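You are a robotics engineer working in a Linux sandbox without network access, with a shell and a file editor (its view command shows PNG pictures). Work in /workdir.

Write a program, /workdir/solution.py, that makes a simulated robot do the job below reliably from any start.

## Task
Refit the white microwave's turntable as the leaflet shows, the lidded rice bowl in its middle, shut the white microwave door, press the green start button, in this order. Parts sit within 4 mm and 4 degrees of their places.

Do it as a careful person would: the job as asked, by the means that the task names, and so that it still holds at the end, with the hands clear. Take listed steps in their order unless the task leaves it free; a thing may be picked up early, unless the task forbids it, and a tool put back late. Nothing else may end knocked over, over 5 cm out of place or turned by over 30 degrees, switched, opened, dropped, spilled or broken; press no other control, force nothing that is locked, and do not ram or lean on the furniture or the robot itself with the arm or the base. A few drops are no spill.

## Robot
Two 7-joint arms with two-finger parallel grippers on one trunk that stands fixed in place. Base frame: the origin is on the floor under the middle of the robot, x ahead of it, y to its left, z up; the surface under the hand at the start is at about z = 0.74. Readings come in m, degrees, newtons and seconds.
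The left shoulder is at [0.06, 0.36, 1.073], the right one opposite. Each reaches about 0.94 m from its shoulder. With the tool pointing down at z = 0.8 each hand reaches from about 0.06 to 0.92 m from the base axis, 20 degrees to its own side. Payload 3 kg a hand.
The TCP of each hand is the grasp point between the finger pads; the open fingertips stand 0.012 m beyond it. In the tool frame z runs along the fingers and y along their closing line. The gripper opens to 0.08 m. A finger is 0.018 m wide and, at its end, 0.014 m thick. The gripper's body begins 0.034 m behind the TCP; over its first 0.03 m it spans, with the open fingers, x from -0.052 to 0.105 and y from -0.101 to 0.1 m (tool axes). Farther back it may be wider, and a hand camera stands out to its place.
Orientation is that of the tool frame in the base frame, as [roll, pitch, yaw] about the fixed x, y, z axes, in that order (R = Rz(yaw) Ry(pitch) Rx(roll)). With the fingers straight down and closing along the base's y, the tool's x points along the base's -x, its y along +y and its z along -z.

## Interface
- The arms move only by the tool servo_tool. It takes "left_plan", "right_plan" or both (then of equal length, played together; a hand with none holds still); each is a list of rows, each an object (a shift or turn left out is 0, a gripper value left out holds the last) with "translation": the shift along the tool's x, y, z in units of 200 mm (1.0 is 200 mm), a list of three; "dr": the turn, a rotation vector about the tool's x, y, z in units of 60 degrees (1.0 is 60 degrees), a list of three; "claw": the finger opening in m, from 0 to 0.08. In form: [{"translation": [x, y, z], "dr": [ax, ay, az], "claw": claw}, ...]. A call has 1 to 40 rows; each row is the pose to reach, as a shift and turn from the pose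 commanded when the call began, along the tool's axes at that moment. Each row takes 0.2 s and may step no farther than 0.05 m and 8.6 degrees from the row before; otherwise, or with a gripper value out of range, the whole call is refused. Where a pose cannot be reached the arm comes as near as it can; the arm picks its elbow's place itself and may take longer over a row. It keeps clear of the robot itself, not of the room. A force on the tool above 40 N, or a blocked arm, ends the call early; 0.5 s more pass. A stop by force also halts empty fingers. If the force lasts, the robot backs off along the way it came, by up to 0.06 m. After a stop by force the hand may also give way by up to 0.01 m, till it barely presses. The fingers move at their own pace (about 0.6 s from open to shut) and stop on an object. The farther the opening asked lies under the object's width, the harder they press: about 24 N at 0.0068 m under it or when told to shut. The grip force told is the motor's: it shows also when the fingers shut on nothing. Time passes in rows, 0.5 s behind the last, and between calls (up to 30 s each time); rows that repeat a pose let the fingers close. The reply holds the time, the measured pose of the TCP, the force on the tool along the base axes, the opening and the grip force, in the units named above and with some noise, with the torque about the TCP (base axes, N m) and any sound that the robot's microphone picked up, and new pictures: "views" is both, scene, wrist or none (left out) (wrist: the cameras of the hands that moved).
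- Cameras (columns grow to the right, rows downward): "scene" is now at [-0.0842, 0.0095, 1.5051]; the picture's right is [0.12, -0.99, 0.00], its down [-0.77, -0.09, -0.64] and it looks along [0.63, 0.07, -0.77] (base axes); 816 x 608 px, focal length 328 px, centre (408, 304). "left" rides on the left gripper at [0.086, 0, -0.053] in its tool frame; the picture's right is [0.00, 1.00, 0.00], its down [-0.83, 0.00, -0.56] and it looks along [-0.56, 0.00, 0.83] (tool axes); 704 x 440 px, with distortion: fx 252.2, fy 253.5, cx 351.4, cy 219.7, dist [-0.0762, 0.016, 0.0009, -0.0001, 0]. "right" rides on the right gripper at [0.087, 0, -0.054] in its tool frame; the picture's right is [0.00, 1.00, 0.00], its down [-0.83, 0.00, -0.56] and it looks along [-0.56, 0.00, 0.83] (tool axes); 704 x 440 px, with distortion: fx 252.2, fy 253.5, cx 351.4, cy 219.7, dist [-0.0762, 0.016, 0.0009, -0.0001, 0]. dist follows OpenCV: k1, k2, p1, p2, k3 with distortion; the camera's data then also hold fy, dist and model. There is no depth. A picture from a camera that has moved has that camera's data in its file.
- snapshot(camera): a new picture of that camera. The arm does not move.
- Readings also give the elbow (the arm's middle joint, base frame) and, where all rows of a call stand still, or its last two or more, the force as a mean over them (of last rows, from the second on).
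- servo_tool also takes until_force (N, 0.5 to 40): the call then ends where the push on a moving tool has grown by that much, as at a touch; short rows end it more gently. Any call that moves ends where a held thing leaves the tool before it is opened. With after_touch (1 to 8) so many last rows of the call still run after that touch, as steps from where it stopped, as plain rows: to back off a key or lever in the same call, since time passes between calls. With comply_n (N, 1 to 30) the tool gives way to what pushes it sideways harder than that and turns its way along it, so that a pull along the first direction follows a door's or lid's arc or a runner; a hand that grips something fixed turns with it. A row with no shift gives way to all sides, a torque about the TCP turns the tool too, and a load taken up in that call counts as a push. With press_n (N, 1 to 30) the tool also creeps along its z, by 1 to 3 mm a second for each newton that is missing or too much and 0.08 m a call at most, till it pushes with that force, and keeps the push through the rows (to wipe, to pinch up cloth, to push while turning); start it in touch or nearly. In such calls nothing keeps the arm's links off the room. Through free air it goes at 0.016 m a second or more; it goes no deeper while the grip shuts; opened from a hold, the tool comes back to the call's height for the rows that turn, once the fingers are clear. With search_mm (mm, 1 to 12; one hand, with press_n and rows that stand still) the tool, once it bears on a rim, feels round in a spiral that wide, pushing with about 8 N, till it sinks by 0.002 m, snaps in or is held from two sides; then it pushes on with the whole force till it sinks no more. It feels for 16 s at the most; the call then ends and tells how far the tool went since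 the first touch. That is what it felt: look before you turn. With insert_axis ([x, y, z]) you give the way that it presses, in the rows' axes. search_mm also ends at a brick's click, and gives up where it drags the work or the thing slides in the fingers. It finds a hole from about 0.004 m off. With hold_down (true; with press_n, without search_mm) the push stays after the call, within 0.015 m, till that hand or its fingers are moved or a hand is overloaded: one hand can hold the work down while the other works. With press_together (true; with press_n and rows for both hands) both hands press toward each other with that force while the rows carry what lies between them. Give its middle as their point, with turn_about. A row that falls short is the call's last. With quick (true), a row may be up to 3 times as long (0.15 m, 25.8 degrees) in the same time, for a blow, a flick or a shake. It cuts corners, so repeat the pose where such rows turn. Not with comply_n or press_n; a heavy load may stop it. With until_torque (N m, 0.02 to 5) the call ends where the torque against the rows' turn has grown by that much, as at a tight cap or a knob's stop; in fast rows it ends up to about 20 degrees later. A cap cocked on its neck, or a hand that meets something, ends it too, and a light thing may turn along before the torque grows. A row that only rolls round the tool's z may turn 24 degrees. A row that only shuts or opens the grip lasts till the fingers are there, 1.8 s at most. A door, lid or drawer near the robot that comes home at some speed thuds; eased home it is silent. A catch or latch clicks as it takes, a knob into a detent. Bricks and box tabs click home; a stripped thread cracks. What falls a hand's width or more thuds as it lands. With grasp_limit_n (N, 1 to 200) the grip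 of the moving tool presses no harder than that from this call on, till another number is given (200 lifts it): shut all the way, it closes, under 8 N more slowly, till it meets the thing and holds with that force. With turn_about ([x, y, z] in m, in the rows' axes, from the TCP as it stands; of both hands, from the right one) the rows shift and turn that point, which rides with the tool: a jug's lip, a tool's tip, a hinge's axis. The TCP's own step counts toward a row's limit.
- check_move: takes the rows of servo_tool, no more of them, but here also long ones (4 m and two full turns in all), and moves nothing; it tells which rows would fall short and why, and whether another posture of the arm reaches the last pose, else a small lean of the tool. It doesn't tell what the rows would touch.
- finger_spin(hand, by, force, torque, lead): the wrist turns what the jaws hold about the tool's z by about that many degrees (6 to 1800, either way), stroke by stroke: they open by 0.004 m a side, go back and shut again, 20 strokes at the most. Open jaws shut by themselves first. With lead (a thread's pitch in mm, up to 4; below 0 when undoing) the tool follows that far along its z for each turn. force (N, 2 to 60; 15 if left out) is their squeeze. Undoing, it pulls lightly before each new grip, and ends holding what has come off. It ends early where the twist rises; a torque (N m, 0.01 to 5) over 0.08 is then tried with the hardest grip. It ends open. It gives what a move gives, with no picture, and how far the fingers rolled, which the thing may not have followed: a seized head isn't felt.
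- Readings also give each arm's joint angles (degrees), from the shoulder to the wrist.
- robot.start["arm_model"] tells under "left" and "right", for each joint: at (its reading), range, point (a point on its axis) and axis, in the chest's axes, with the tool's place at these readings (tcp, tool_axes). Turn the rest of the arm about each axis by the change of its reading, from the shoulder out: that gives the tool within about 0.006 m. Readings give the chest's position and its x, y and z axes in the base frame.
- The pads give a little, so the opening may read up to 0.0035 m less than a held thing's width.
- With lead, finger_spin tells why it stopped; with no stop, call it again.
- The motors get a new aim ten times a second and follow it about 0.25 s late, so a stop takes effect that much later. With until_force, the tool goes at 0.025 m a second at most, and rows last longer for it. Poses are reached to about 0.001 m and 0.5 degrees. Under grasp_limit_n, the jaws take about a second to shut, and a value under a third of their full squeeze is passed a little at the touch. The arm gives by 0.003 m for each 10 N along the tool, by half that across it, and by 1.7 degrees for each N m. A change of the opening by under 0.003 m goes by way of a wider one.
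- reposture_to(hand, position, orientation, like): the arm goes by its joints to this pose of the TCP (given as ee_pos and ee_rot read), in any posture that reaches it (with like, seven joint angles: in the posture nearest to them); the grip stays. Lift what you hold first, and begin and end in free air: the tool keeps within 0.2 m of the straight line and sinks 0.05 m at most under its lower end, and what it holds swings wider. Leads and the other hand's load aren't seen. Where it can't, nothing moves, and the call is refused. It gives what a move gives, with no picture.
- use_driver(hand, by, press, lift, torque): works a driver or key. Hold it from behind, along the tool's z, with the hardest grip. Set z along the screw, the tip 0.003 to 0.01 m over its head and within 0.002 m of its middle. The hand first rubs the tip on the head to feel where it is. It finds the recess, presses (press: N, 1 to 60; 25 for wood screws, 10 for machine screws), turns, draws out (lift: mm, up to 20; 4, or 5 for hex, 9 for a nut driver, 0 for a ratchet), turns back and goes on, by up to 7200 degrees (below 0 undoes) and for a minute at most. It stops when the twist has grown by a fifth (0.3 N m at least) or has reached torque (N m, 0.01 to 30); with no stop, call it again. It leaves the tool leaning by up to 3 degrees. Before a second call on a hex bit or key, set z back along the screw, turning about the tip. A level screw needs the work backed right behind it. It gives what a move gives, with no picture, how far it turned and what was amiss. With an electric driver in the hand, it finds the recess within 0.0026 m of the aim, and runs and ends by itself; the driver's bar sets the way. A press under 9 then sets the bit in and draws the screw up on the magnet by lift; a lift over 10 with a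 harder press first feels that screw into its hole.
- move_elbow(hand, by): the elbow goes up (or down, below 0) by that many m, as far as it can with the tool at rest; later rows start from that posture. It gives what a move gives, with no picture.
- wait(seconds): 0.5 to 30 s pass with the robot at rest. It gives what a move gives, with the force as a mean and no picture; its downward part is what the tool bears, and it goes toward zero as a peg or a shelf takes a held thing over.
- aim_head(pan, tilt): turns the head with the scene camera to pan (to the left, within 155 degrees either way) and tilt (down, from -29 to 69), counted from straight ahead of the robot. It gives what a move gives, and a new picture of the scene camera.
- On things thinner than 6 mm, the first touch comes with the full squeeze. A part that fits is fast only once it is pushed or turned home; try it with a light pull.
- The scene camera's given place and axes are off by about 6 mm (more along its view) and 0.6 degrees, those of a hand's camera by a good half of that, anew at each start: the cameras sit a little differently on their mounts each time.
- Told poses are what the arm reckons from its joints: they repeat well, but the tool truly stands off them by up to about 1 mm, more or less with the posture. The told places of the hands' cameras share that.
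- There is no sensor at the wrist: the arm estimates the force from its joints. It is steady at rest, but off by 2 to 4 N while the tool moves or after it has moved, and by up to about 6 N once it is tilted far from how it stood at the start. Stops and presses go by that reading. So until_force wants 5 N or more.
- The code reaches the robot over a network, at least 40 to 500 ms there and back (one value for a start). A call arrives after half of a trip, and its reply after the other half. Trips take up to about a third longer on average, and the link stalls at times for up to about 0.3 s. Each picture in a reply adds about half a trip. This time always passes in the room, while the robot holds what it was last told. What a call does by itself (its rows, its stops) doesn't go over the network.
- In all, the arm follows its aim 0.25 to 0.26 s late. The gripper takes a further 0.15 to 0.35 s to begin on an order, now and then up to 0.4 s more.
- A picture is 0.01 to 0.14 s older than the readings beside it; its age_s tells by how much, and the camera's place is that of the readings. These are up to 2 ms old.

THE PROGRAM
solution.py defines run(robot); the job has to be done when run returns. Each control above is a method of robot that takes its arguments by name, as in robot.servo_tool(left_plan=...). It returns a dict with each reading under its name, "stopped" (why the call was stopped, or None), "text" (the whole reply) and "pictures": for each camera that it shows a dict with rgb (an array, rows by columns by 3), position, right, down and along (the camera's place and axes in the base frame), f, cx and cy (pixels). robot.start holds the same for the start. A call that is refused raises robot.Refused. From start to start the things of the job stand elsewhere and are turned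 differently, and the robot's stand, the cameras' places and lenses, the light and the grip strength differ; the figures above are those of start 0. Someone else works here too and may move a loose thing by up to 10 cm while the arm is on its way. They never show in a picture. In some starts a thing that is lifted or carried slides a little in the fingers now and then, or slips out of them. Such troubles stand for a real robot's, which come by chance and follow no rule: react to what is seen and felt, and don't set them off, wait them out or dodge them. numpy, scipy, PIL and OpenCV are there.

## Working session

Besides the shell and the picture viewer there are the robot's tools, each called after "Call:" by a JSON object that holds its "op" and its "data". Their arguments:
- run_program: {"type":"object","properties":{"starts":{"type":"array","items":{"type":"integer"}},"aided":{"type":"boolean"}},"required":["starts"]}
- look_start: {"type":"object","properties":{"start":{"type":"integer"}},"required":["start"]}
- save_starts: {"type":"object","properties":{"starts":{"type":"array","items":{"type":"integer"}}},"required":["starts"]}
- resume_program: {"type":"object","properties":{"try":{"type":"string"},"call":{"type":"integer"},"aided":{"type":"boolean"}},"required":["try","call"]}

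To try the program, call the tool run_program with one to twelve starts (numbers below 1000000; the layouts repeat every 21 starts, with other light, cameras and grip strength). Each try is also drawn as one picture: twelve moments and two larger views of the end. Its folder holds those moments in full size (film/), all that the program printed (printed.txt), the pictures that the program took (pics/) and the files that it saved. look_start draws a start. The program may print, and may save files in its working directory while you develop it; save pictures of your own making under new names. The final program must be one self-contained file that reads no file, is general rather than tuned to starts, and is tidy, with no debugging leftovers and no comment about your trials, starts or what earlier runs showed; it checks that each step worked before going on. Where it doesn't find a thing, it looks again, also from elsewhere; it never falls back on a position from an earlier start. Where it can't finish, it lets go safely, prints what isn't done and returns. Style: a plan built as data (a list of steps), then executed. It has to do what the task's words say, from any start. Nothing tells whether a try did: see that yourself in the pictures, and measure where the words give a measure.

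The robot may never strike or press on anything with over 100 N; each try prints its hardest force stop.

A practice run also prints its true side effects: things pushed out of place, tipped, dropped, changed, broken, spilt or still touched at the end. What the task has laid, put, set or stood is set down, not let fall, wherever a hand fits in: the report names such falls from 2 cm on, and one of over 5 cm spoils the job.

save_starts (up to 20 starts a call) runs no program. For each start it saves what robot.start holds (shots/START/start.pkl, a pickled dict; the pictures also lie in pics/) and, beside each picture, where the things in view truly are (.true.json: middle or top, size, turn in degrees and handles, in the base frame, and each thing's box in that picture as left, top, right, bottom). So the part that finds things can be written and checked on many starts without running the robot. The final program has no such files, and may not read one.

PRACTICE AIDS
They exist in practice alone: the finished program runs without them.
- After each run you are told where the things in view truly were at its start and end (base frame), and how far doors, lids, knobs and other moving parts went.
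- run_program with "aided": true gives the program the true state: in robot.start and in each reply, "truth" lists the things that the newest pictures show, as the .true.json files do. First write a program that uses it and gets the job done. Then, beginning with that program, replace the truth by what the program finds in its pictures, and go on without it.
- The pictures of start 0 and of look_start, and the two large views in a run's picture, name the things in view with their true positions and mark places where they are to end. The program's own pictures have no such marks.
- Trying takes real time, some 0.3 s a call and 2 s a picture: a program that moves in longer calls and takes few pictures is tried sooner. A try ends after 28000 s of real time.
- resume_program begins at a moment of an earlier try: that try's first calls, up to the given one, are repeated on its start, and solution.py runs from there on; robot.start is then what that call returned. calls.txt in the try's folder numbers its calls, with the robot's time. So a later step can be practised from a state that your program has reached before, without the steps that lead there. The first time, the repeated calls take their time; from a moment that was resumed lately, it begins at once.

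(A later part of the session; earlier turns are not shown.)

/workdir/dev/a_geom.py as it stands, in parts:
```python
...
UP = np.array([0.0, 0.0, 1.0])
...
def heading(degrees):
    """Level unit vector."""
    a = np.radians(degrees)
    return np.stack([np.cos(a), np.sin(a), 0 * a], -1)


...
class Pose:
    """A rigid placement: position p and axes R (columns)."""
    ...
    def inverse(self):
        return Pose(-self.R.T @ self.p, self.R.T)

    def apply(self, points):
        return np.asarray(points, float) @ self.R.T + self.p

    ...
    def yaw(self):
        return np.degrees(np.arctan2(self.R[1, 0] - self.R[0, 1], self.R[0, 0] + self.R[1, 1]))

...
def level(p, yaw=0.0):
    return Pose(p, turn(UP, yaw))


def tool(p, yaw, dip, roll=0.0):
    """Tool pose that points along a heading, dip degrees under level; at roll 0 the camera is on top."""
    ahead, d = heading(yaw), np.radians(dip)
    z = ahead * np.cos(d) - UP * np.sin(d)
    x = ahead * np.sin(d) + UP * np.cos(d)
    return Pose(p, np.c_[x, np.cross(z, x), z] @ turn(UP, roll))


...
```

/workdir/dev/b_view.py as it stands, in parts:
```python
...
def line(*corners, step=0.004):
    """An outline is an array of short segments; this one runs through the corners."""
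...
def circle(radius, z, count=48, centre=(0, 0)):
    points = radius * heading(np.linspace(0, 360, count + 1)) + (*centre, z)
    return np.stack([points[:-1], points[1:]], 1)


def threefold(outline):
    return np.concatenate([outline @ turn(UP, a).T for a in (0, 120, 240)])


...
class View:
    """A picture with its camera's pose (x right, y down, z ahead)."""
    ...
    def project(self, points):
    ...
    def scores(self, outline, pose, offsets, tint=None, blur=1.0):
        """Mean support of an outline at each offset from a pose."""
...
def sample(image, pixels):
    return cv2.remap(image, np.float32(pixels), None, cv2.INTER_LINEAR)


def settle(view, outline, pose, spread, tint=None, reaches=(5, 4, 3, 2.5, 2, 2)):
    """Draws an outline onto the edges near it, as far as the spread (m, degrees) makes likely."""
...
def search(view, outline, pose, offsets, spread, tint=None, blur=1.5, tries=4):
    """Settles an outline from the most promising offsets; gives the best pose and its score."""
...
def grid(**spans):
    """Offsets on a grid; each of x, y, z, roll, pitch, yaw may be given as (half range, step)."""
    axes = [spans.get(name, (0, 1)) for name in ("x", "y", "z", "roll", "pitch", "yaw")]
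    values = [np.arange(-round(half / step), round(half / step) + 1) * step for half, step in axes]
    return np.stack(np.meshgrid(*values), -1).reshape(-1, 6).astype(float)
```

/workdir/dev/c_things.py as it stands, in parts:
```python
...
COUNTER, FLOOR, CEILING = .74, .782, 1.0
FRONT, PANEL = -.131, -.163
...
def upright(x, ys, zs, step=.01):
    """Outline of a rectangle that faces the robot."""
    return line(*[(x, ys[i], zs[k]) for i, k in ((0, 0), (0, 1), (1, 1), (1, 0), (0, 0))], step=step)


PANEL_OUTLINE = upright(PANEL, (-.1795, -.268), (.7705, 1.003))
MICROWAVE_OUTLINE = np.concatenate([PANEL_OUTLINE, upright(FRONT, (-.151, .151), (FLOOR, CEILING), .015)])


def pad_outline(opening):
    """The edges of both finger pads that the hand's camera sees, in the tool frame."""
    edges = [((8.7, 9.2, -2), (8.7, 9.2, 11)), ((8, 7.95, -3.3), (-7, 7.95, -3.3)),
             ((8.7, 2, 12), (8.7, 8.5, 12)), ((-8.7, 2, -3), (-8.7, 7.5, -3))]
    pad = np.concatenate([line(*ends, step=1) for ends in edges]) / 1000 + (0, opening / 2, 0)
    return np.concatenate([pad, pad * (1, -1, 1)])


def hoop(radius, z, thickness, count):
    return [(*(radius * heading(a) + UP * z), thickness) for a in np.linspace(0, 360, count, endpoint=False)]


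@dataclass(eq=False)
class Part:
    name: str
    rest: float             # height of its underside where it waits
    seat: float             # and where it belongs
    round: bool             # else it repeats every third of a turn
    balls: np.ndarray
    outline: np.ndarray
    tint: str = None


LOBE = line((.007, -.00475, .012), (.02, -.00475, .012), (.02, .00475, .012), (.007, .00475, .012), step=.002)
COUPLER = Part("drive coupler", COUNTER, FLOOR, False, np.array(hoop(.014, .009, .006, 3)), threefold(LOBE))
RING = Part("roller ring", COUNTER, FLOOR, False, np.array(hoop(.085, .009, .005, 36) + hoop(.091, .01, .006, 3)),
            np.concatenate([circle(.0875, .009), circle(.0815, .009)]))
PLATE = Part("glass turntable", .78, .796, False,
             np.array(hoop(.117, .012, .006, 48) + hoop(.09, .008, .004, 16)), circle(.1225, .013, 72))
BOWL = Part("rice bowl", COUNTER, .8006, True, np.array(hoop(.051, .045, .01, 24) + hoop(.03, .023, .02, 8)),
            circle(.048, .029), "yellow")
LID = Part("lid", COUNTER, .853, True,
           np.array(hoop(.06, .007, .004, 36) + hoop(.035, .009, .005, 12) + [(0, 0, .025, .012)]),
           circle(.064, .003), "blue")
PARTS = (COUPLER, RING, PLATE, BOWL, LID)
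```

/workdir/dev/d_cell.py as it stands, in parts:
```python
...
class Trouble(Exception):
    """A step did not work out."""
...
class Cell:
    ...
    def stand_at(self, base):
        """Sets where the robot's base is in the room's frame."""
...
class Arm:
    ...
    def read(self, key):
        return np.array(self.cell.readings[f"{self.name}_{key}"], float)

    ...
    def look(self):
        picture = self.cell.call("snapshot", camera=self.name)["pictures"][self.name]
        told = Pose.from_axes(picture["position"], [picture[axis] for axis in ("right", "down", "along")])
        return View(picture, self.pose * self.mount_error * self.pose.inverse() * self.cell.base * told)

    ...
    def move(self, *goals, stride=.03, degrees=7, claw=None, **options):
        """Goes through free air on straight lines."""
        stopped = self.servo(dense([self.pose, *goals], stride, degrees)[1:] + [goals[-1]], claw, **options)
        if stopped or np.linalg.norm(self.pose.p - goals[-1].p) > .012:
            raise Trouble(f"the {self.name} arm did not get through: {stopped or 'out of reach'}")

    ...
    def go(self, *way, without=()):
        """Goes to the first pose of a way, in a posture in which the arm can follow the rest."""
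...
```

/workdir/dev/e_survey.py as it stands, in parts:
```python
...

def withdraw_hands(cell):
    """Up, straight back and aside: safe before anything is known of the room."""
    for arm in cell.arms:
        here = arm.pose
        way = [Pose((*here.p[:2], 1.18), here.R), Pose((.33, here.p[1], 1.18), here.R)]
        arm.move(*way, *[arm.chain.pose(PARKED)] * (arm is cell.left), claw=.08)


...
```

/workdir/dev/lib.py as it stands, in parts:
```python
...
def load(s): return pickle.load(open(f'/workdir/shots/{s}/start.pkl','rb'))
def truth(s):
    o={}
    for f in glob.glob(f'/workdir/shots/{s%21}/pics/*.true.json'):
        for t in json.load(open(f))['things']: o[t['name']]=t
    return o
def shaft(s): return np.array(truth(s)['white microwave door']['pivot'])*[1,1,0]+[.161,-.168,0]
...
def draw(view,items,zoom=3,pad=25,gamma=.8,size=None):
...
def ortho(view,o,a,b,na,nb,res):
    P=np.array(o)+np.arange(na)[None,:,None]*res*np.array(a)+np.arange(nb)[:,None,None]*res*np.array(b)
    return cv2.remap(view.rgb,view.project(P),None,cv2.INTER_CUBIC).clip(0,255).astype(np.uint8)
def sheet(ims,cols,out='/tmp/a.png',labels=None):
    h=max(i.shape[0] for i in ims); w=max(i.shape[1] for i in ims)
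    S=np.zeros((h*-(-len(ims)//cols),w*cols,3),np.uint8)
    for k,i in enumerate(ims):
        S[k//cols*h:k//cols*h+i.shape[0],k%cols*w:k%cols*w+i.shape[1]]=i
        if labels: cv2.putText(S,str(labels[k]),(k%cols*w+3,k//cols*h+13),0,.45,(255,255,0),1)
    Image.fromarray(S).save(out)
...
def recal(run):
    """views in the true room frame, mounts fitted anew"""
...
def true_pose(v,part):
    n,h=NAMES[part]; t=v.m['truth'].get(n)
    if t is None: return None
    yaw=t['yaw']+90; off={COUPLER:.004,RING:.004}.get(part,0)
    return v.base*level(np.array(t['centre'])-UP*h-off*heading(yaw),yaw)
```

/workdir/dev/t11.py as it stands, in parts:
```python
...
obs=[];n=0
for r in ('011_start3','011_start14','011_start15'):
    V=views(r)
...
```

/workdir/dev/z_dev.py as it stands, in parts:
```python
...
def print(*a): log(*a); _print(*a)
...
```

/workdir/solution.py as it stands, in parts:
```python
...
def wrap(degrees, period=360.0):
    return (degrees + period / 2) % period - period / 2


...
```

View /tmp/a.png

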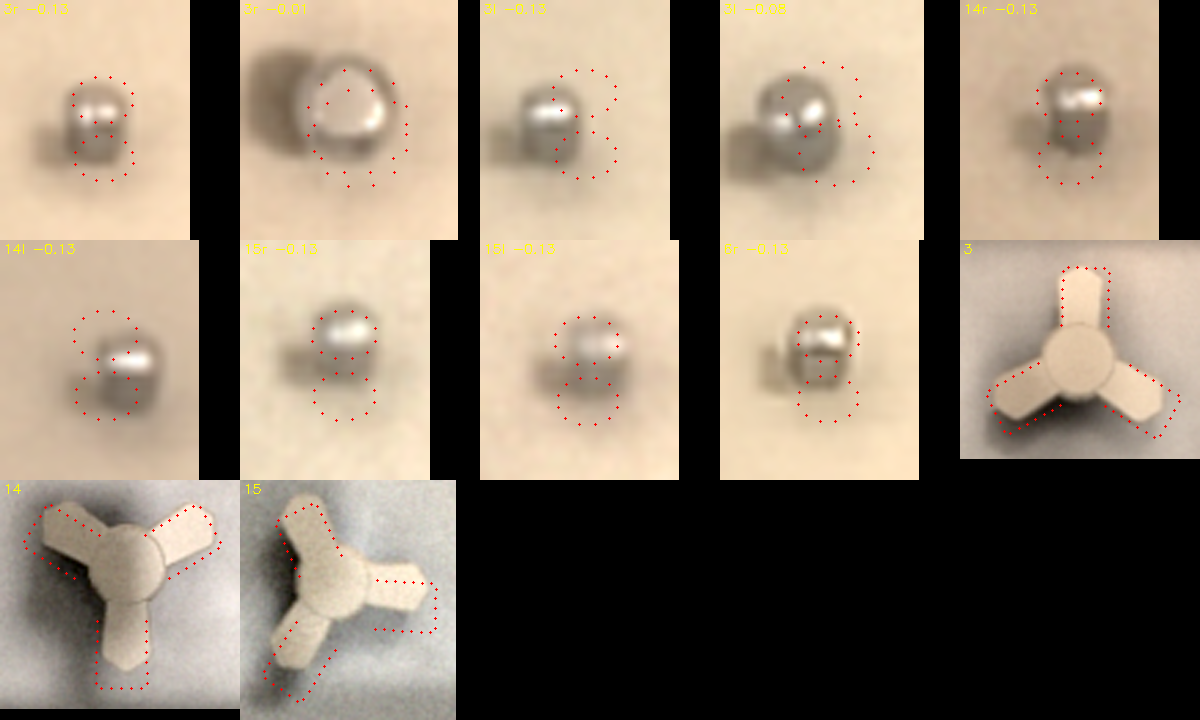

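```bash
cd /workdir/dev; cat >> lib.py <<'E'
def cached():
    out=[]
    for r,L in pickle.load(open('/tmp/A.pkl','rb')).items():
        for d,p,R,m,tp,tR,s in L:
            v=View(d,Pose(p,R)); v.m=m; v.tool=Pose(tp,tR); v.start=s; v.base=Pose(-shaft(s)); v.call=m['call']; out.append(v)
    return out
E
python3 - <<'E'
from lib import *
V=cached(); ims=[];lab=[]
for part,rs,zs,maxd in ((RING,(.072,.102),(-.005,.025),.33),(BOWL,(.036,.066),(.02,.06),.3),(LID,(.045,.075),(-.005,.025),.33),(LID,(.0,.03),(.01,.04),.33),(PLATE,(.1,.13),(-.008,.022),.36),(PLATE,(.005,.035),(-.015,.015),.36)):
    R=np.arange(*rs,.0005); Z=np.arange(*zs,.0005)[::-1]; S=0;n=0
    for v in V:
        P=true_pose(v,part)
        if P is None or np.linalg.norm(P.p-v.camera.p)>maxd: continue
        u=v.project(P.p)
        if not(40<u[0]<660 and 30<u[1]<360): continue
        off=np.zeros((len(Z),6)); off[:,2]=Z
        S=S+np.array([v.scores(circle(r+1e-5,0,60),P,off) for r in R]).T; n+=1
    S/=n; from scipy.ndimage import maximum_filter as mf
    pk=sorted([(-S[i,j].round(2),R[j].round(4),Z[i].round(4)) for i,j in np.argwhere(S==mf(S,5))])[:5]
    print(part.name,n,np.array(pk).tolist())
    ims.append(cv2.resize(cv2.applyColorMap((np.clip(S/S.max(),0,1)**2*255).astype(np.uint8),cv2.COLORMAP_INFERNO)[...,::-1],None,fx=3,fy=3)); lab.append(part.name)
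sheet(ims,6,labels=lab,out='/tmp/b.png')
ims=[]
for part,k in ((RING,(3,31)),(PLATE,(3,61)),(PLATE,(15,51)),(BOWL,(3,31))):
    v=[v for v in V if (v.start,v.call)==k][0]; ims.append(draw(v,[(circle({RING:.1,PLATE:.126,BOWL:.075}[part],.03*(part is BOWL),4),true_pose(v,part))],size=(540,440),pad=12))
sheet(ims,2)
a=np.array(Image.open('/tmp/a.png')); b=np.array(Image.open('/tmp/b.png')); w=min(a.shape[1],b.shape[1]); Image.fromarray(np.vstack([b[:,:w],a[:,:w]])).save('/tmp/a.png')
E
```

```text
roller ring 8 [[-0.6000000238418579, 0.084, 0.0065], [-0.5899999737739563, 0.0815, -0.0], [-0.5699999928474426, 0.077, 0.0025], [-0.5699999928474426, 0.0875, -0.0005], [-0.5600000023841858, 0.0795, 0.0065]]
rice bowl 6 [[-0.49000000953674316, 0.048, 0.0265], [-0.47999998927116394, 0.0465, 0.0285], [-0.47999998927116394, 0.049, 0.0235], [-0.38999998569488525, 0.044, 0.0375], [-0.3700000047683716, 0.043, 0.0415]]
lid 6 [[-0.4300000071525574, 0.0635, 0.0085], [-0.18000000715255737, 0.068, 0.0155], [-0.10999999940395355, 0.0745, 0.0205], [-0.10000000149011612, 0.071, 0.0205], [-0.09000000357627869, 0.0555, 0.016]]
lid 6 [[-0.3499999940395355, 0.009, 0.034], [-0.3100000023841858, 0.0095, 0.0145], [-0.30000001192092896, 0.009, 0.011], [-0.28999999165534973, 0.0135, 0.0135], [-0.25999999046325684, 0.014, 0.0165]]
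glass turntable 6 [[-0.3700000047683716, 0.122, 0.013], [-0.36000001430511475, 0.1165, 0.0215], [-0.3499999940395355, 0.118, 0.0185], [-0.25, 0.129, 0.004], [-0.1899999976158142, 0.1235, 0.0005]]
glass turntable 6 [[-0.5, 0.022, -0.0015], [-0.3799999952316284, 0.021, 0.007], [-0.33000001311302185, 0.0215, 0.0145], [-0.20000000298023224, 0.025, -0.0105], [-0.10000000149011612, 0.0155, -0.0105]]
```

View /tmp/a.png

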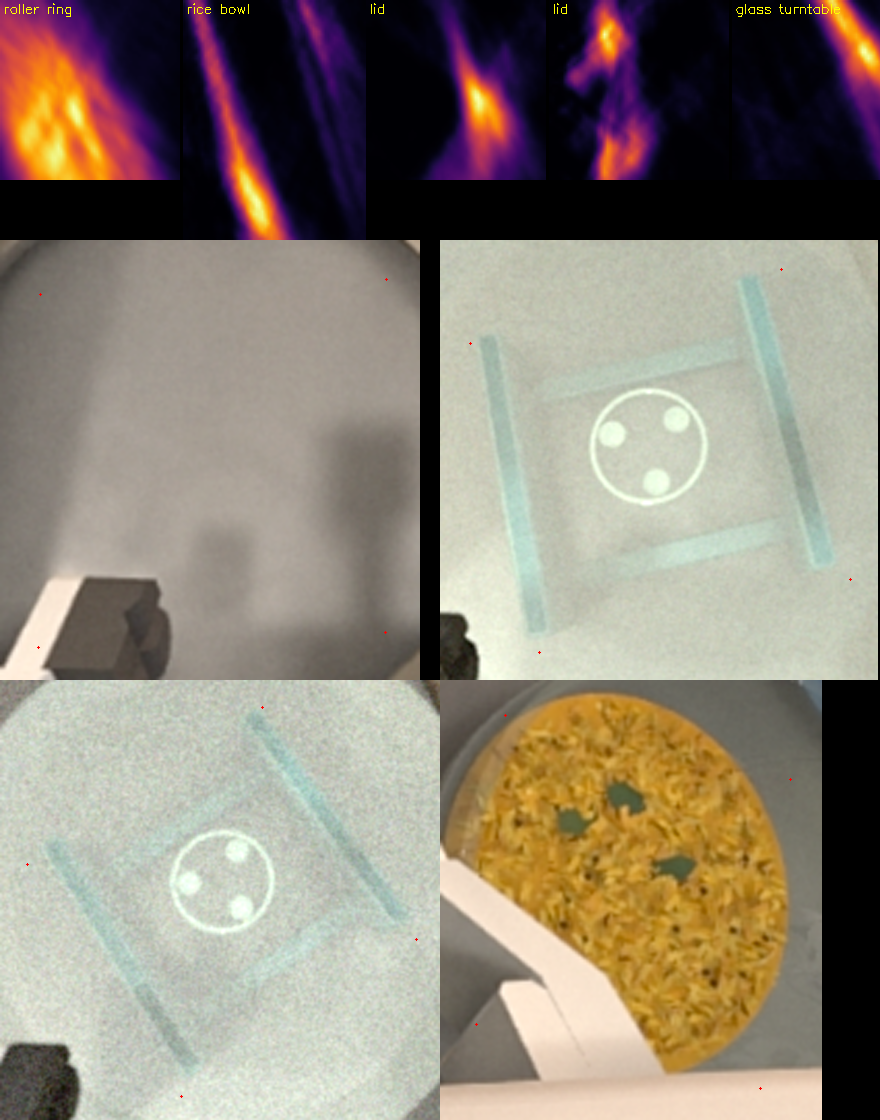

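```bash
cd /workdir/dev; python3 - <<'E'
from lib import *
V=cached(); ims=[]
for v in V:
    P=true_pose(v,RING)
    if P is None or np.linalg.norm(P.p-v.camera.p)>.225 or v.tool.p[0]>-.2 or v.start==15: continue
    print(v.start,v.call,v.camera.p-P.p)
    if v.call in (31,) or (v.start==14 and abs(v.tool.p[1])<.01):
        im=ortho(v,P.apply((.105,.105,.009)),-P.R[:,1],-P.R[:,0],600,600,.00035); im=(im*(255/im.max())).astype(np.uint8)
        for r in (.08,.085,.09,.095,.1):
            for a in range(0,360,30): cv2.circle(im,tuple((300-r/.00035*heading(a)[[1,0]]).round().astype(int).tolist()),1,(255,0,0),-1)
        ims.append(im)
sheet(ims,2)
E
```

```text
3 31 [-0.008  -0.0635  0.2054]
14 28 [-0.0051 -0.0577  0.1907]
```

View /tmp/a.png

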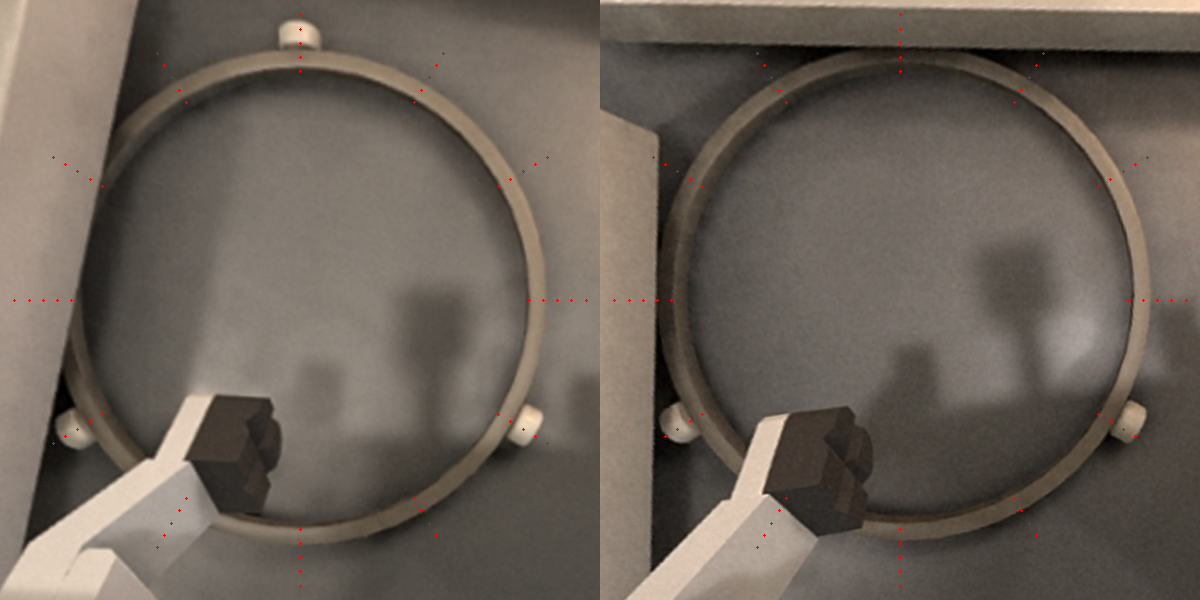

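```bash
cd /workdir/dev
cat old/e4.py; cat ../runs/010_start10/printed.txt | cut -c1-170 | head -40
```

```text
HAND_BALLS=np.vstack([HAND_BALLS,ball_grid((0,),(-.047,.047),(0.002,-.02),.011)])
SH=np.array([0.731,0.16,0.782]); PL=np.array([0.638,-0.291,0.784]); BO=np.array([0.442,0.026,0.767]); LI=np.array([0.544,-0.112,0.758]); CP=np.array([0.533,0.124,0.746])
CYL=[(PL,.123,.795),(BO,.061,.795),(LI,.064,.776)]
def camat(c,yaw,dip,roll):
    T=tool((0,0,0),yaw,dip,roll); return Pose(np.array(c)-T.R@[.087,0,-.054],T.R)
S=tool((.36,-.17,1.08),0,90,180)
V=camat((.36,.06,1.075),-90,34,180)
def run(robot):
    x=X(robot); x.shaft=SH; x.cyl=CYL; h='right'
    x.lin('left',Pose((0.35,0.3,1.2),x.pose('left').R))
    x.lin('right',S)
    x.stage('left',[V+[0,.12,.03],V]); x.lin('left',V); x.log('left')
    x.lin(h,S+[.04,0,-.06]); x.snap('left'); print('hand',x.pose(h).p,x.pose(h).R)
    x.lin('left',V+[0,.12,.03])
    g=tool(LI+[0,0,.013],0,55,0)
    x.stage(h,[g+[-.06,0,.1],g+[-.03,0,.03],g]); x.lin(h,g+[-.03,0,.03],claw=.05); x.snap(h); x.lin(h,g,until_force=8); x.grip(h,0); x.log(h,'lid'); x.snap(h)
    x.lin(h,g+[0,0,.003],g+[-.06,0,.003],g+[-.08,0,.1]); x.log(h)
    S2=tool((.40,-.13,1.09),0,55); x.lin(h,S2); x.log(h); x.lin('left',V+[.04,-.02,0]); x.snap('left'); print(x.truth('lid'))
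    x.lin(h,S2+UP*.04); x.snap('left'); print(x.truth('lid'))
    x.lin('left',V+[0,.22,.08]); x.lin(h,g+[-.08,0,.1],g+[-.06,0,.003],g+[0,0,.003],g); x.grip(h,.04); x.lin(h,g+[-.03,0,.03],g+[-.06,0,.1])
    g=tool(BO+[0,-.057,.021],90,72,90)
    x.stage(h,[g+UP*.1,g-0 if 0 else g]); x.lin(h,g+g.R[:,2]*-.03,claw=.03); x.lin(h,g,until_force=8); x.up(robot.wait(seconds=.5)); x.log(h); x.grip(h,0); x.log(h,'bowl')
    x.lin(h,g+UP*.03,step=.01,hold=3); x.log(h); x.snap(h); print(x.truth('bowl'))
    x.lin(h,Pose((.40,-.17,1.085),g.R),step=.02); x.log(h); x.lin('left',V+[.04,0,0]); x.snap('left'); print(x.truth('bowl'))
plan 0.0231 (array([ 65.,  50.,   8.,  82., -83.,  60.,  34.]), array([ 63.,  63.,   6.,  72., -86.,  57.,  36.]))
   rrt 0
   off [-4.  0.  4. -0. -1.  1.  0.]
   off [ 0. -0. -1.  0.  0. -0.  0.]
  staged t 9.7 p [0.4261, -0.311, 0.8707] F [-1.4, -0.8, -0.8] T [-0.05, 0.14, -0.18] open 0.0802 0.1 q [65, 50, 8, 82, -83, 60, 34]  
-- 0.114 30 0 [ 0.866  0.    -0.5  ]
shut 0.0053 16.0 [-1.9, -2.7, -0.1]  [0.579, -0.311, 0.784] -100.0 0 [0.773, 0.795]
(12, 0) 0.0072 16.6 [-1.2, -1.6, -1.0]  [0.578, -0.309, 0.786] -99.0 2 [0.771, 0.802]
(20, 0) 0.0095 17.2 [-2.4, -0.6, 0.5]  [0.578, -0.308, 0.788] -98.0 4 [0.769, 0.807]
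(28, 0.0) 0.0118 17.5 [-1.8, -1.0, 1.1]  [0.578, -0.308, 0.791] -99.0 6 [0.766, 0.815]
(28, 0.03) 0.0 21.3 [-2.7, -2.2, 0.2] stopped in row 9 (left hand): the held thing left the tool; the commanded pose is now the measured one [0.6, -0.309, 0.784] -97.0 0 
back 0.0251 0.1 [-1.7, -0.2, -1.3]  [0.606, -0.309, 0.784] -97.0 0 [0.773, 0.795]
-- 0.109 27 0 [ 0.891  0.    -0.454]
shut 0.0072 16.6 [-1.3, -0.7, 1.0]  [0.606, -0.309, 0.784] -97.0 0 [0.773, 0.795]
(12, 0) 0.008 17.1 [-0.2, -2.3, 5.1]  [0.606, -0.309, 0.784] -97.0 0 [0.773, 0.795]
(20, 0) 0.0099 17.0 [-1.7, 0.6, 9.3]  [0.606, -0.309, 0.784] -97.0 0 [0.773, 0.795]
(28, 0.0) 0.0103 16.6 [-2.2, 0.5, 16.9]  [0.604, -0.309, 0.79] -97.0 4 [0.77, 0.811]
(28, 0.03) 0.0133 17.0 [-3.5, -1.3, -6.8]  [0.601, -0.307, 0.789] -97.0 7 [0.763, 0.814]
back 0.0255 1.3 [-2.4, -0.7, -4.0]  [0.567, -0.309, 0.787] -97.0 3 [0.77, 0.804]
-- 0.104 22 0 [ 0.9272  0.     -0.3746]
shut 0.0095 14.7 [-2.1, -0.7, -0.3]  [0.566, -0.309, 0.784] -97.0 0 [0.773, 0.795]
(12, 0) 0.0068 16.0 [1.1, -1.1, 3.1]  [0.567, -0.309, 0.784] -97.0 0 [0.773, 0.795]
(20, 0) 0.0076 17.4 [-1.5, -1.0, 2.6]  [0.566, -0.309, 0.787] -97.0 4 [0.768, 0.806]
(28, 0.0) 0.008 18.9 [-1.1, -1.1, 2.9]  [0.565, -0.31, 0.79] -98.0 7 [0.764, 0.816]
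(28, 0.03) 0.0129 16.7 [-1.8, -1.7, -7.2]  [0.563, -0.312, 0.795] -98.0 8 [0.767, 0.823]
back 0.0255 0.1 [-1.3, -0.6, -1.2]  [0.564, -0.311, 0.784] -98.0 0 [0.773, 0.795]
-- 0.098 16 0 [ 0.9613  0.     -0.2756]
shut 0.0091 17.9 [-3.0, -0.7, 2.1]  [0.564, -0.311, 0.784] -98.0 0 [0.773, 0.795]
(12, 0) 0.0061 15.9 [-3.1, -0.3, 6.7]  [0.565, -0.311, 0.784] -98.0 0 [0.773, 0.795]
(20, 0) 0.0057 16.0 [-2.1, -3.2, 5.2]  [0.564, -0.311, 0.788] -98.0 5 [0.766, 0.81]
(28, 0.0) 0.0068 16.7 [-3.2, -0.8, 0.0]  [0.564, -0.311, 0.791] -99.0 7 [0.763, 0.818]
(28, 0.03) 0.0118 17.6 [-2.4, -1.6, -7.1]  [0.564, -0.312, 0.801] -99.0 5 [0.777, 0.825]
back 0.0247 0.0 [-1.5, -2.2, -0.3]  [0.562, -0.311, 0.784] -98.0 0 [0.773, 0.795]
-- 0.111 29 35 [ 0.7164 -0.5736 -0.3971]
shut 0.0084 14.7 [-1.5, 2.0, 0.8]  [0.562, -0.311, 0.784] -98.0 0 [0.773, 0.795]
(12, 0) 0.0072 20.5 [-2.2, 0.2, -0.6]  [0.562, -0.31, 0.786] -98.0 3 [0.769, 0.804]
(20, 0) 0.0106 16.9 [-1.1, 0.1, -1.4]  [0.561, -0.312, 0.785] -98.0 2 [0.77, 0.8]
(28, 0.0) 0.0129 16.5 [0.1, 0.0, -1.4]  [0.56, -0.312, 0.787] -99.0 4 [0.768, 0.806]
(28, 0.03) 0.0163 17.0 [-1.5, -0.1, -8.0]  [0.557, -0.317, 0.797] -102.0 8 [0.766, 0.828]
back 0.0251 0.1 [-0.1, 0.6, -0.7]  [0.558, -0.317, 0.784] -102.0 0 [0.773, 0.795]
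```

```bash
cd /workdir/dev; sed -n '/^def run/,$p' ../runs/010_start10/solution.py; grep -h -E "turntable \[" ../layouts.txt | head -0; python3 - <<'E'
from lib import *
for s in range(21):
    t=truth(s); sh=shaft(s); print(s,sh[:2],*[f"{k[:3]} {(np.array(t[n]['centre'])-sh)[:2].round(3)} {wrap(t[n]['yaw']+90,120):.0f}" for k,n in (('cpl','drive coupler'),('rng','roller ring'),('plt','small glass turntable'),('lid','splatter lid')) if n in t])
E
```

```text
def run(robot):
    x=X(robot); x.shaft=SH; x.cyl=CYL; h='left'
    x.lin('left',Pose((0.4,0.2,1.15),x.pose('left').R))
    x.lin('right',tool((0.35,-0.33,1.3),0,90,180))
    P=PL; first=True
    def say(tag):
        l=x.last; x.snap(h); t=x.truth('glass'); print(tag,l[h+'_opening'],l[h+'_grip_force'],l[h+'_wrist_force'],l['stopped'] or '',*t.values()); return t
    for r,z,dip,sw in ((.114,.788,30,0),(.109,.7858,27,0),(.104,.784,22,0),(.098,.783,16,0),(.111,.7868,29,35)):
        g=tool([P[0]-r,P[1],z],0,dip,-90); g=Pose(g.p,g.R@turn([0,1,0],-sw)); pre=g+g.R[:,2]*-.045
        if first: x.stage(h,[pre+UP*.06,pre,g]); first=False
        x.lin(h,pre,claw=.025); x.lin(h,g,until_force=8)
        x.grip(h,0,grasp_limit_n=15.5); print('--',r,dip,sw,g.R[:,2]); say('shut')
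        tip=g.apply([0,0,.012]); ps=[g]
        for a,dz in ((12,0),(20,0),(28,.0),(28,.03)):
            ps.append(g.turned([0,1,0],-a,tip)+UP*dz); x.lin(h,ps[-1],step=.005,ang=2,hold=3); t=say((a,dz))
        x.lin(h,*ps[-2::-1],step=.005,ang=2); x.grip(h,.025); x.lin(h,pre); P=say('back')['centre']
0 [0.731 0.16 ] cpl [-0.218  0.015] -3 rng [-0.233  0.054] 4 plt [-0.088 -0.436] 5 lid [-0.206 -0.272] 5
1 [0.731 0.16 ] cpl [-0.198 -0.036] 4 rng [-0.236  0.072] 6 plt [-0.093 -0.451] -3 lid [-0.187 -0.272] -3
2 [0.781 0.11 ] cpl [-0.222  0.076] -8 rng [-0.242  0.073] 5 plt [-0.108 -0.435] 6 lid [-0.228 -0.273] 6
3 [0.781 0.11 ] cpl [-0.168 -0.082] -2 rng [-0.257  0.069] 12 plt [-0.111 -0.461] -7 lid [-0.192 -0.275] -7
4 [0.781 0.11 ] cpl [-0.179 -0.11 ] 17 rng [-0.229  0.051] 6 plt [-0.123 -0.455] -3 lid [-0.217 -0.276] -3
5 [0.781 0.06 ] cpl [-0.339 -0.272] -17 rng [-0.207  0.086] 30 plt [-0.144 -0.457] -8 lid [-0.223 -0.271] -8
6 [0.781 0.01 ] cpl [-0.156 -0.007] -28 rng [-0.235  0.057] 5 plt [-0.109 -0.433] 8 lid [-0.236 -0.276] 8
7 [0.731 0.06 ] cpl [-0.141 -0.04 ] 8 rng [-0.198  0.055] 8 plt [-0.121 -0.441] 0 lid [-0.225 -0.267] 0
8 [0.731 0.06 ] cpl [-0.161 -0.146] -53 rng [-0.208  0.07 ] 23 plt [-0.131 -0.46 ] -4 lid [-0.223 -0.28 ] -4
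9 [0.731 0.06 ] cpl [-0.237  0.067] 5 rng [-0.229  0.072] 7 plt [-0.133 -0.436] 0 lid [-0.236 -0.262] 0
10 [0.731 0.16 ] cpl [-0.212  0.081] 12 rng [-0.24   0.065] -12 plt [-0.152 -0.471] -10 lid [-0.223 -0.282] -10
11 [ 0.781 -0.04 ] cpl [-0.183 -0.085] 19 rng [-0.255  0.062] -2 plt [-0.107 -0.437] 6 lid [-0.229 -0.275] 6
12 [0.681 0.11 ] cpl [-0.172 -0.044] -10 rng [-0.228  0.066] -4 plt [-0.139 -0.469] -3 lid [-0.232 -0.289] -3
13 [0.731 0.06 ] cpl [-0.179 -0.089] -21 rng [-0.207  0.046] -15 plt [-0.118 -0.47 ] -6 lid [-0.203 -0.287] -6
14 [ 0.781 -0.04 ] cpl [-0.363 -0.027] -60 rng [-0.206  0.059] 1 plt [-0.115 -0.452] 2 lid [-0.223 -0.28 ] 2
15 [0.681 0.11 ] cpl [-0.225 -0.001] 26 rng [-0.247  0.025] 0 plt [-0.036 -0.441] 14 lid [-0.179 -0.298] 14
16 [0.781 0.01 ] cpl [-0.219  0.084] 36 rng [-0.242  0.069] 14 plt [-0.109 -0.454] -5 lid [-0.198 -0.272] -5
17 [0.781 0.01 ] cpl [-0.289  0.035] 1 rng [-0.253  0.053] 9 plt [-0.082 -0.47 ] -4 lid [-0.171 -0.288] -4
18 [0.781 0.11 ] cpl [-0.143 -0.099] 17 rng [-0.228  0.066] 7 plt [-0.063 -0.437] 7 lid [-0.187 -0.277] 7
19 [0.781 0.11 ] cpl [-0.19  -0.096] 33 rng [-0.23   0.061] 3 plt [-0.102 -0.448] -1 lid [-0.202 -0.272] -1
20 [0.681 0.11 ] cpl [-0.175 -0.159] -4 rng [-0.207  0.066] -15 plt [-0.104 -0.461] 0 lid [-0.208 -0.287] 0
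```

```bash
cd /workdir/dev
python3 - <<'E'
s=open('c_things.py').read()
a=s.index("@dataclass(eq=False)")
s=s[:a]+'''@dataclass(eq=False)
class Part:
    name: str
    radius: float
    rest: float                 # height of its underside where it waits
    seat: float                 # and where it belongs
    balls: np.ndarray
    outline: np.ndarray         # what it is found by
    marks: np.ndarray = None    # what tells its yaw; they repeat every third of a turn
    tint: str = None
    least_score: float = .3

    @property
    def drawing(self):
        return self.outline if self.marks is None else np.concatenate([self.outline, self.marks])


LOBES = threefold(line((7, -4.3, 11), (17, -4.3, 11), (19.4, 0, 11), (17, 4.3, 11), (7, 4.3, 11), step=2.5) / 1000)
WHEELS = threefold(line((88, -7, 7), (97, -7, 7), (97, 7, 7), (88, 7, 7), step=3) / 1000)
HUB = np.concatenate([circle(.022, -.001, 24), threefold(circle(.005, -.002, 10, (-.0155, 0)))])

COUPLER = Part("drive coupler", .02, COUNTER, FLOOR, np.array(hoop(.014, .008, .005, 3)),
               LOBES, LOBES, least_score=.5)
RING = Part("roller ring", .097, COUNTER, FLOOR, np.array(hoop(.083, .0075, .004, 60) + hoop(.092, .009, .0055, 3)),
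            np.concatenate([circle(.086, .008), circle(.08, .008)]), WHEELS)
PLATE = Part("glass turntable", .1225, .78, .796, np.array(hoop(.117, .011, .006, 48) + hoop(.09, .007, .004, 16)),
             circle(.122, .013, 96), HUB)
BOWL = Part("rice bowl", .0605, COUNTER, .8006, np.array(hoop(.052, .046, .01, 24) + hoop(.03, .023, .02, 8)),
            circle(.048, .0265), tint="yellow")
LID = Part("lid", .064, COUNTER, .85,
           np.array(hoop(.06, .007, .004, 36) + hoop(.035, .009, .005, 12) + [(0, 0, .026, .011)]),
           circle(.0635, .0075), tint="blue")
PARTS = (COUPLER, RING, PLATE, BOWL, LID)
'''
s=s.replace('''PANEL_OUTLINE = upright(PANEL, (-.1795, -.268), (.7705, 1.003))
MICROWAVE_OUTLINE = np.concatenate([PANEL_OUTLINE, upright(FRONT, (-.151, .151), (FLOOR, CEILING), .015)])
''','''PANEL_OUTLINE = upright(PANEL, (-.1795, -.268), (.7705, 1.003))
MOUTH_OUTLINE = upright(FRONT, (-.151, .151), (FLOOR, CEILING), .015)
MICROWAVE_OUTLINE = np.concatenate([PANEL_OUTLINE, MOUTH_OUTLINE])
SHAFT = np.array([0, 0, .7875])
SHAFT_OUTLINE = circle(.0038, 0, 20)
''')
open('c_things.py','w').write(s)
E
cat >> e_survey.py <<'E'


def spot_shaft(view):
    """Where a picture shows the drive shaft, which looks round from every side."""
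    facing = Pose(SHAFT, Rotation.align_vectors([view.camera.p - SHAFT], [UP])[0].as_matrix())
    span = (.014, .0005)
    seen, score = search(view, SHAFT_OUTLINE, facing, grid(x=span, y=span), (.002, .002, 0, 0, 0, 0), blur=1.0)
    if score < .4:
        raise Trouble("the drive shaft is not to be seen")
    return seen.p


def find_shaft(cell):
    """Pins the room's frame to the shaft, and trims the camera's aim so that near and far looks agree."""
    arm = cell.right
    close = tool((-.015, 0, .83), 0, 30)
    arm.go(INSPECTION, close)
    far_view, far_tool = arm.look(), arm.pose
    mouth, _ = settle(far_view, MOUTH_OUTLINE, Pose((0, 0, 0)), (.005, .005, 0, 0, 0, 1), reaches=(9, 6, 4, 3, 2))
    arm.move(close)
    far, near = spot_shaft(far_view), spot_shaft(arm.look())
    print("shaft", far, near, mouth.p, mouth.yaw)
    to_tool = far_tool.inverse()
    eye, far, wanted = to_tool.apply([far_view.camera.p, far, near])
    seen = eye + (far - eye) * np.linalg.norm(wanted - eye) / np.linalg.norm(far - eye)
    arm.mount_error = Pose((0, 0, 0), Rotation.align_vectors([wanted], [seen])[0].as_matrix()) * arm.mount_error
    cell.stand_at(level(near - SHAFT, mouth.yaw).inverse() * cell.base)


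def spot(view, part, middle, reach):
    """The best match for a part that lies level within reach (x, y) of a point, and its score."""
    step = np.linalg.norm(view.camera.p - middle) / 130
    offsets = grid(x=(reach[0], step), y=(reach[1], step), yaw=(52, 15) if part is COUPLER else (0, 1))
    spread = (.005, .005, 0, 0, 0, 15)
    pose, score = search(view, part.outline, Pose(middle), offsets, spread, part.tint)
    if part.marks is not None:
        turns = grid(yaw=(60, 1.5))
        pose = level(pose.p, pose.yaw + turns[np.argmax(view.scores(part.marks, pose, turns)), 5])
        pose, score = settle(view, part.drawing, pose, spread, reaches=(2, 2, 2))
    return level(pose.p, wrap(pose.yaw, 120)), score
E
sed -i 's/^def withdraw_hands/INSPECTION = tool((-.13, 0, .862), 0, 20)\n\n\ndef withdraw_hands/' e_survey.py
cat > t12.py <<'E'
from lib import *
import time
V=cached()
for part in PARTS:
  print(part.name)
  for v in V:
    P=true_pose(v,part)
    if P is None or v.tool.p[2]>1.2 or (v.tool.p[0]>-.14 and part is not PLATE): continue
    u=v.project(P.p)
    if not(20<u[0]<680 and 20<u[1]<380): continue
    t=time.time(); Q,sc=spot(v,part,np.array((-.1,-.43,.78) if part is PLATE else (-.25,-.12,.74)),(.15,.12) if part is PLATE else (.15,.3))
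    print('  ',v.start,v.call,v.m['hand'][0],'d%.2f'%np.linalg.norm(P.p-v.camera.p),((Q.p-P.p)[:2]*1e3).round(1),'%.0f'%wrap(Q.yaw-P.yaw,120),'%.2f'%sc,end=' |')
  print(time.time()-t)
for v in V:
    if v.tool.p[0]>-.14 and abs(v.tool.p[1])<.1: print(v.start,v.m['hand'],v.tool.p[0].round(2),spot_shaft(v)[:2]*1e3,settle(v, MOUTH_OUTLINE, Pose((0, 0, 0)), (.005, .005, 0, 0, 0, 1), reaches=(9, 6, 4, 3, 2))[0].yaw.round(2))
E
python3 t12.py
```

```text
drive coupler
   3 12 r d0.64 [-3.6 -3.3] -3 0.60 |   3 26 r d0.26 [ 1.3 -0.3] 1 0.83 |   3 29 r d0.25 [0.6 1.6] -0 0.79 |   3 31 r d0.24 [0.3 2.4] 0 0.80 |   3 33 r d0.17 [1.4 1. ] 0 0.82 |   3 57 l d0.32 [1.8 5.6] 0 0.73 |   14 12 r d0.51 [-0.9 -0.1] -1 0.68 |   14 26 r d0.23 [ 6.7 -0. ] -59 0.40 |   14 31 r d0.15 [-14.2 -80.4] -59 0.41 |   15 12 r d0.59 [-0.6 -2.2] 1 0.61 |   15 30 r d0.24 [3.2 0.6] -0 0.72 |   15 32 r d0.20 [3.1 0.9] -0 0.75 |   15 34 r d0.16 [3.9 0.5] 0 0.75 |   6 4 r d0.70 [ 4.  -4.2] -1 0.61 |   6 6 r d0.63 [ 3.  -3.9] -3 0.64 |0.5769731998443604
roller ring
   3 12 r d0.66 [-3.1 -3.3] 0 0.61 |   3 29 r d0.29 [1.  0.5] 0 0.57 |   3 31 r d0.22 [ 1.5 -0.2] 0 0.62 |   14 12 r d0.60 [-6.4 -3.9] 3 0.45 |   14 19 r d0.33 [ 5.5 -2.2] -35 0.27 |   14 26 r d0.29 [ 2.6 -1.6] 0 0.60 |   14 28 r d0.20 [ 3.5 -1.6] -0 0.58 |   14 31 r d0.23 [ 2.3 -1.6] 0 0.54 |   14 46 l d0.33 [ 3.2 -3.6] -1 0.37 |   15 12 r d0.60 [-1. -2.] -0 0.60 |   15 30 r d0.26 [ 3.1 -0.2] -0 0.49 |   15 32 r d0.20 [ 3.5 -0.4] -0 0.55 |   15 34 r d0.16 [5.  0.1] -1 0.37 |   6 4 r d0.70 [ 2.5 -3. ] -0 0.66 |   6 6 r d0.61 [ -8.1 -13.6] -9 0.51 |0.2239987850189209
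glass turntable
   3 12 r d0.63 [-5.3  1.1] 4 0.60 |   3 26 r d0.26 [-1.4  2.6] -10 0.36 |   3 57 l d0.52 [13.9 55. ] 2 0.12 |   3 61 l d0.23 [1.1 5.3] 3 0.58 |   14 12 r d0.66 [-3.1  3.5] 3 0.51 |   14 19 r d0.50 [-68.4 121.5] 51 0.15 |   14 23 r d0.23 [ 2.2 -0.7] 3 0.57 |   14 46 l d0.51 [-7.1 46.1] -19 0.17 |   15 12 r d0.59 [-3.9 -0.8] 0 0.62 |   15 18 r d0.53 [-138.1  105.6] -52 0.12 |   15 24 r d0.23 [ 3.4 -0.3] 3 0.60 |   15 27 r d0.26 [0.7 1.2] 1 0.28 |   15 46 l d0.53 [-142.3  108.6] -11 0.12 |   15 51 l d0.23 [ 3.7 -1.9] 3 0.60 |   6 4 r d0.63 [ 1.1 -2.6] -3 0.67 |   6 6 r d0.64 [ 0.5 -2.1] -0 0.57 |0.07853317260742188
rice bowl
   3 12 r d0.56 [-3.5 -1.8] 5 0.76 |   3 29 r d0.21 [2.2 1.3] 38 0.73 |   3 31 r d0.26 [1.3 3.6] 18 0.51 |   14 12 r d0.52 [-1.2  0.4] 4 0.77 |   14 26 r d0.19 [ 2.7 -0.6] 41 0.78 |   14 31 r d0.20 [ 2.1 -0.6] 28 0.75 |   15 12 r d0.52 [-1.9 -2.4] 9 0.78 |   15 30 r d0.20 [3.  0.3] 42 0.78 |   15 32 r d0.24 [2.1 1.7] 12 0.45 |   6 4 r d0.59 [ 1.7 -2.8] 1 0.77 |   6 6 r d0.53 [ 1.3 -2.7] 1 0.77 |0.16935324668884277
lid
   3 12 r d0.59 [-4.8 -2.2] 7 0.65 |   3 26 r d0.17 [0.9 0.1] -21 0.65 |   3 29 r d0.28 [0.2 2.2] -13 0.60 |   3 31 r d0.36 [0.7 5. ] 11 0.26 |   3 33 r d0.26 [2.4 3.5] 8 0.23 |   3 57 l d0.39 [1.9 4.9] 6 0.29 |   3 61 l d0.33 [2.4 0.9] 6 0.21 |   14 12 r d0.56 [-2.   0.9] -13 0.79 |   14 26 r d0.25 [ 1.5 -0.1] -28 0.64 |   14 31 r d0.32 [ 3.8 -2. ] -8 0.40 |   15 12 r d0.53 [-3.  -2.6] -22 0.63 |   15 18 r d0.40 [ 3.6 -2.3] -14 0.30 |   15 27 r d0.16 [ 2.  -0.8] -42 0.59 |   15 30 r d0.28 [1.3 1.2] -27 0.55 |   15 46 l d0.40 [ 3.2 -3.9] -14 0.33 |   6 4 r d0.58 [ 0.8 -2.9] -16 0.79 |   6 6 r d0.56 [ 0.8 -2.2] -19 0.79 |0.18517613410949707
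3 right -0.13 [-1.0955  0.8545] 0.03
3 right -0.01 [1.3486 0.3276] 0.0
3 left -0.13 [-4.4417  3.7418] 0.19
3 left -0.08 [1.8131 2.1398] 0.29
14 right -0.13 [ 0.5457 -1.056 ] -0.15
14 left -0.13 [-2.5858 -2.4318] -0.4
15 right -0.13 [-1.5997  2.9812] -0.11
15 left -0.13 [-3.0491 -0.6133] -0.2
6 right -0.13 [-1.6934  2.0448] -0.01
```

```bash
cd /workdir/dev; python3 - <<'E'
s=open('c_things.py').read()
s=s.replace('''((8.7, 9.2, -2), (8.7, 9.2, 11)), ((8, 7.95, -3.3), (-7, 7.95, -3.3)),
             ((8.7, 2, 12), (8.7, 8.5, 12)), ((-8.7, 2, -3), (-8.7, 7.5, -3))]''','''((8.7, 9.2, -5), (8.7, 9.2, 8)), ((8, 7.95, -6.3), (-7, 7.95, -6.3)),
             ((8.7, 2, 9), (8.7, 8.5, 9)), ((-8.7, 2, -6), (-8.7, 7.5, -6))]''')
open('c_things.py','w').write(s)
from lib import *
A={r:recal(r) for r in ('011_start3','011_start14','011_start15','016*')}
pickle.dump({r:[(v.d,v.camera.p,v.camera.R,v.m,v.tool.p,v.tool.R,v.start) for v in V] for r,V in A.items()},open('/tmp/A.pkl','wb'))
V=cached()
for part in (BOWL,LID,COUPLER):
  for v in V:
    P=true_pose(v,part)
    if P is None or np.linalg.norm(P.p-v.tool.p)>.11: continue
    Q,sc=spot(v,part,P.p*(1,1,0)+(0,0,.74),(.02,.02)); print(v.start,((Q.p-P.p)[:2]*1e3).round(1),end=' ')
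  print()
ims=[]
for v in V:
    if v.tool.p[0]>-.14 and abs(v.tool.p[1])<.1:
        sh=spot_shaft(v); print(v.start,v.m['hand'],v.tool.p[0].round(2),(sh[:2]*1e3).round(1),end=' ')
        for r,z in ((.107,.782),(.105,.783),(.098,.782)):
            P,sc=settle(v,circle(r,z,96),Pose(sh-SHAFT),(.004,.004,0,0,0,0)); print((P.p[:2]*1e3).round(1),'%.2f'%sc,end=' ')
        print()
        a=np.linspace(-180,180,360); r=np.arange(.088,.116,.0003)
        im=sample(v.rgb,v.project(sh-SHAFT+UP*.782+r[:,None,None]*heading(a))); im=im/np.median(im,axis=0); ims.append(np.clip(128+(im-1)*500,0,255).astype(np.uint8))
sheet(ims,3)
E
```

```text
3 [-0.5  0.8] 14 [ 0.6 -1.1] 15 [ 0.7 -0.1] 
3 [-1.7 -0.1] 15 [-0.8 -0.8] 
3 [-0.7  1. ] 14 [0.9 4.4] 15 [1.5 0.5] 
3 right -0.13 [-3.1  0.9] [-7.1  0.9] 0.62 [-2.1  3.3] 0.62 [-3.3  2.7] 0.55 
3 right -0.01 [-1.1  0.4] [ 0.4 -0.8] 0.38 [ 1.7 -1.1] 0.35 [-0.2  1.5] 0.30 
3 left -0.13 [-6.5  3.8] [-7.9  4.4] 0.60 [-9.7  4.6] 0.59 [-3.9  5.8] 0.50 
3 left -0.08 [0.2 2.9] [-0.7  5.4] 0.48 [-0.9  6.6] 0.51 [0.8 3.5] 0.42 
14 right -0.13 [-1.4 -1.1] [1.  0.5] 0.54 [-0.9  1.4] 0.52 [-2.1  0.9] 0.48 
14 left -0.13 [-4.6 -2.4] [-8.2 -1.8] 0.61 [-3.8 -0.7] 0.61 [-4.5 -0.9] 0.57 
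15 right -0.13 [-3.6  3. ] [-4.7  2.2] 0.52 [-5.3  5.2] 0.55 [-1.7  1.4] 0.43 
15 left -0.13 [-5.1 -0.6] [-6.3 -1.3] 0.55 [-8.4 -1. ] 0.50 [-2.6  0.2] 0.43 
6 right -0.13 [-3.6  2.2] [-5.6  1.4] 0.68 [-3.9  3. ] 0.62 [-1.7  2.8] 0.57 <stdin>:24: RuntimeWarning: divide by zero encountered in divide
<stdin>:24: RuntimeWarning: invalid value encountered in divide
<stdin>:24: RuntimeWarning: invalid value encountered in cast
```

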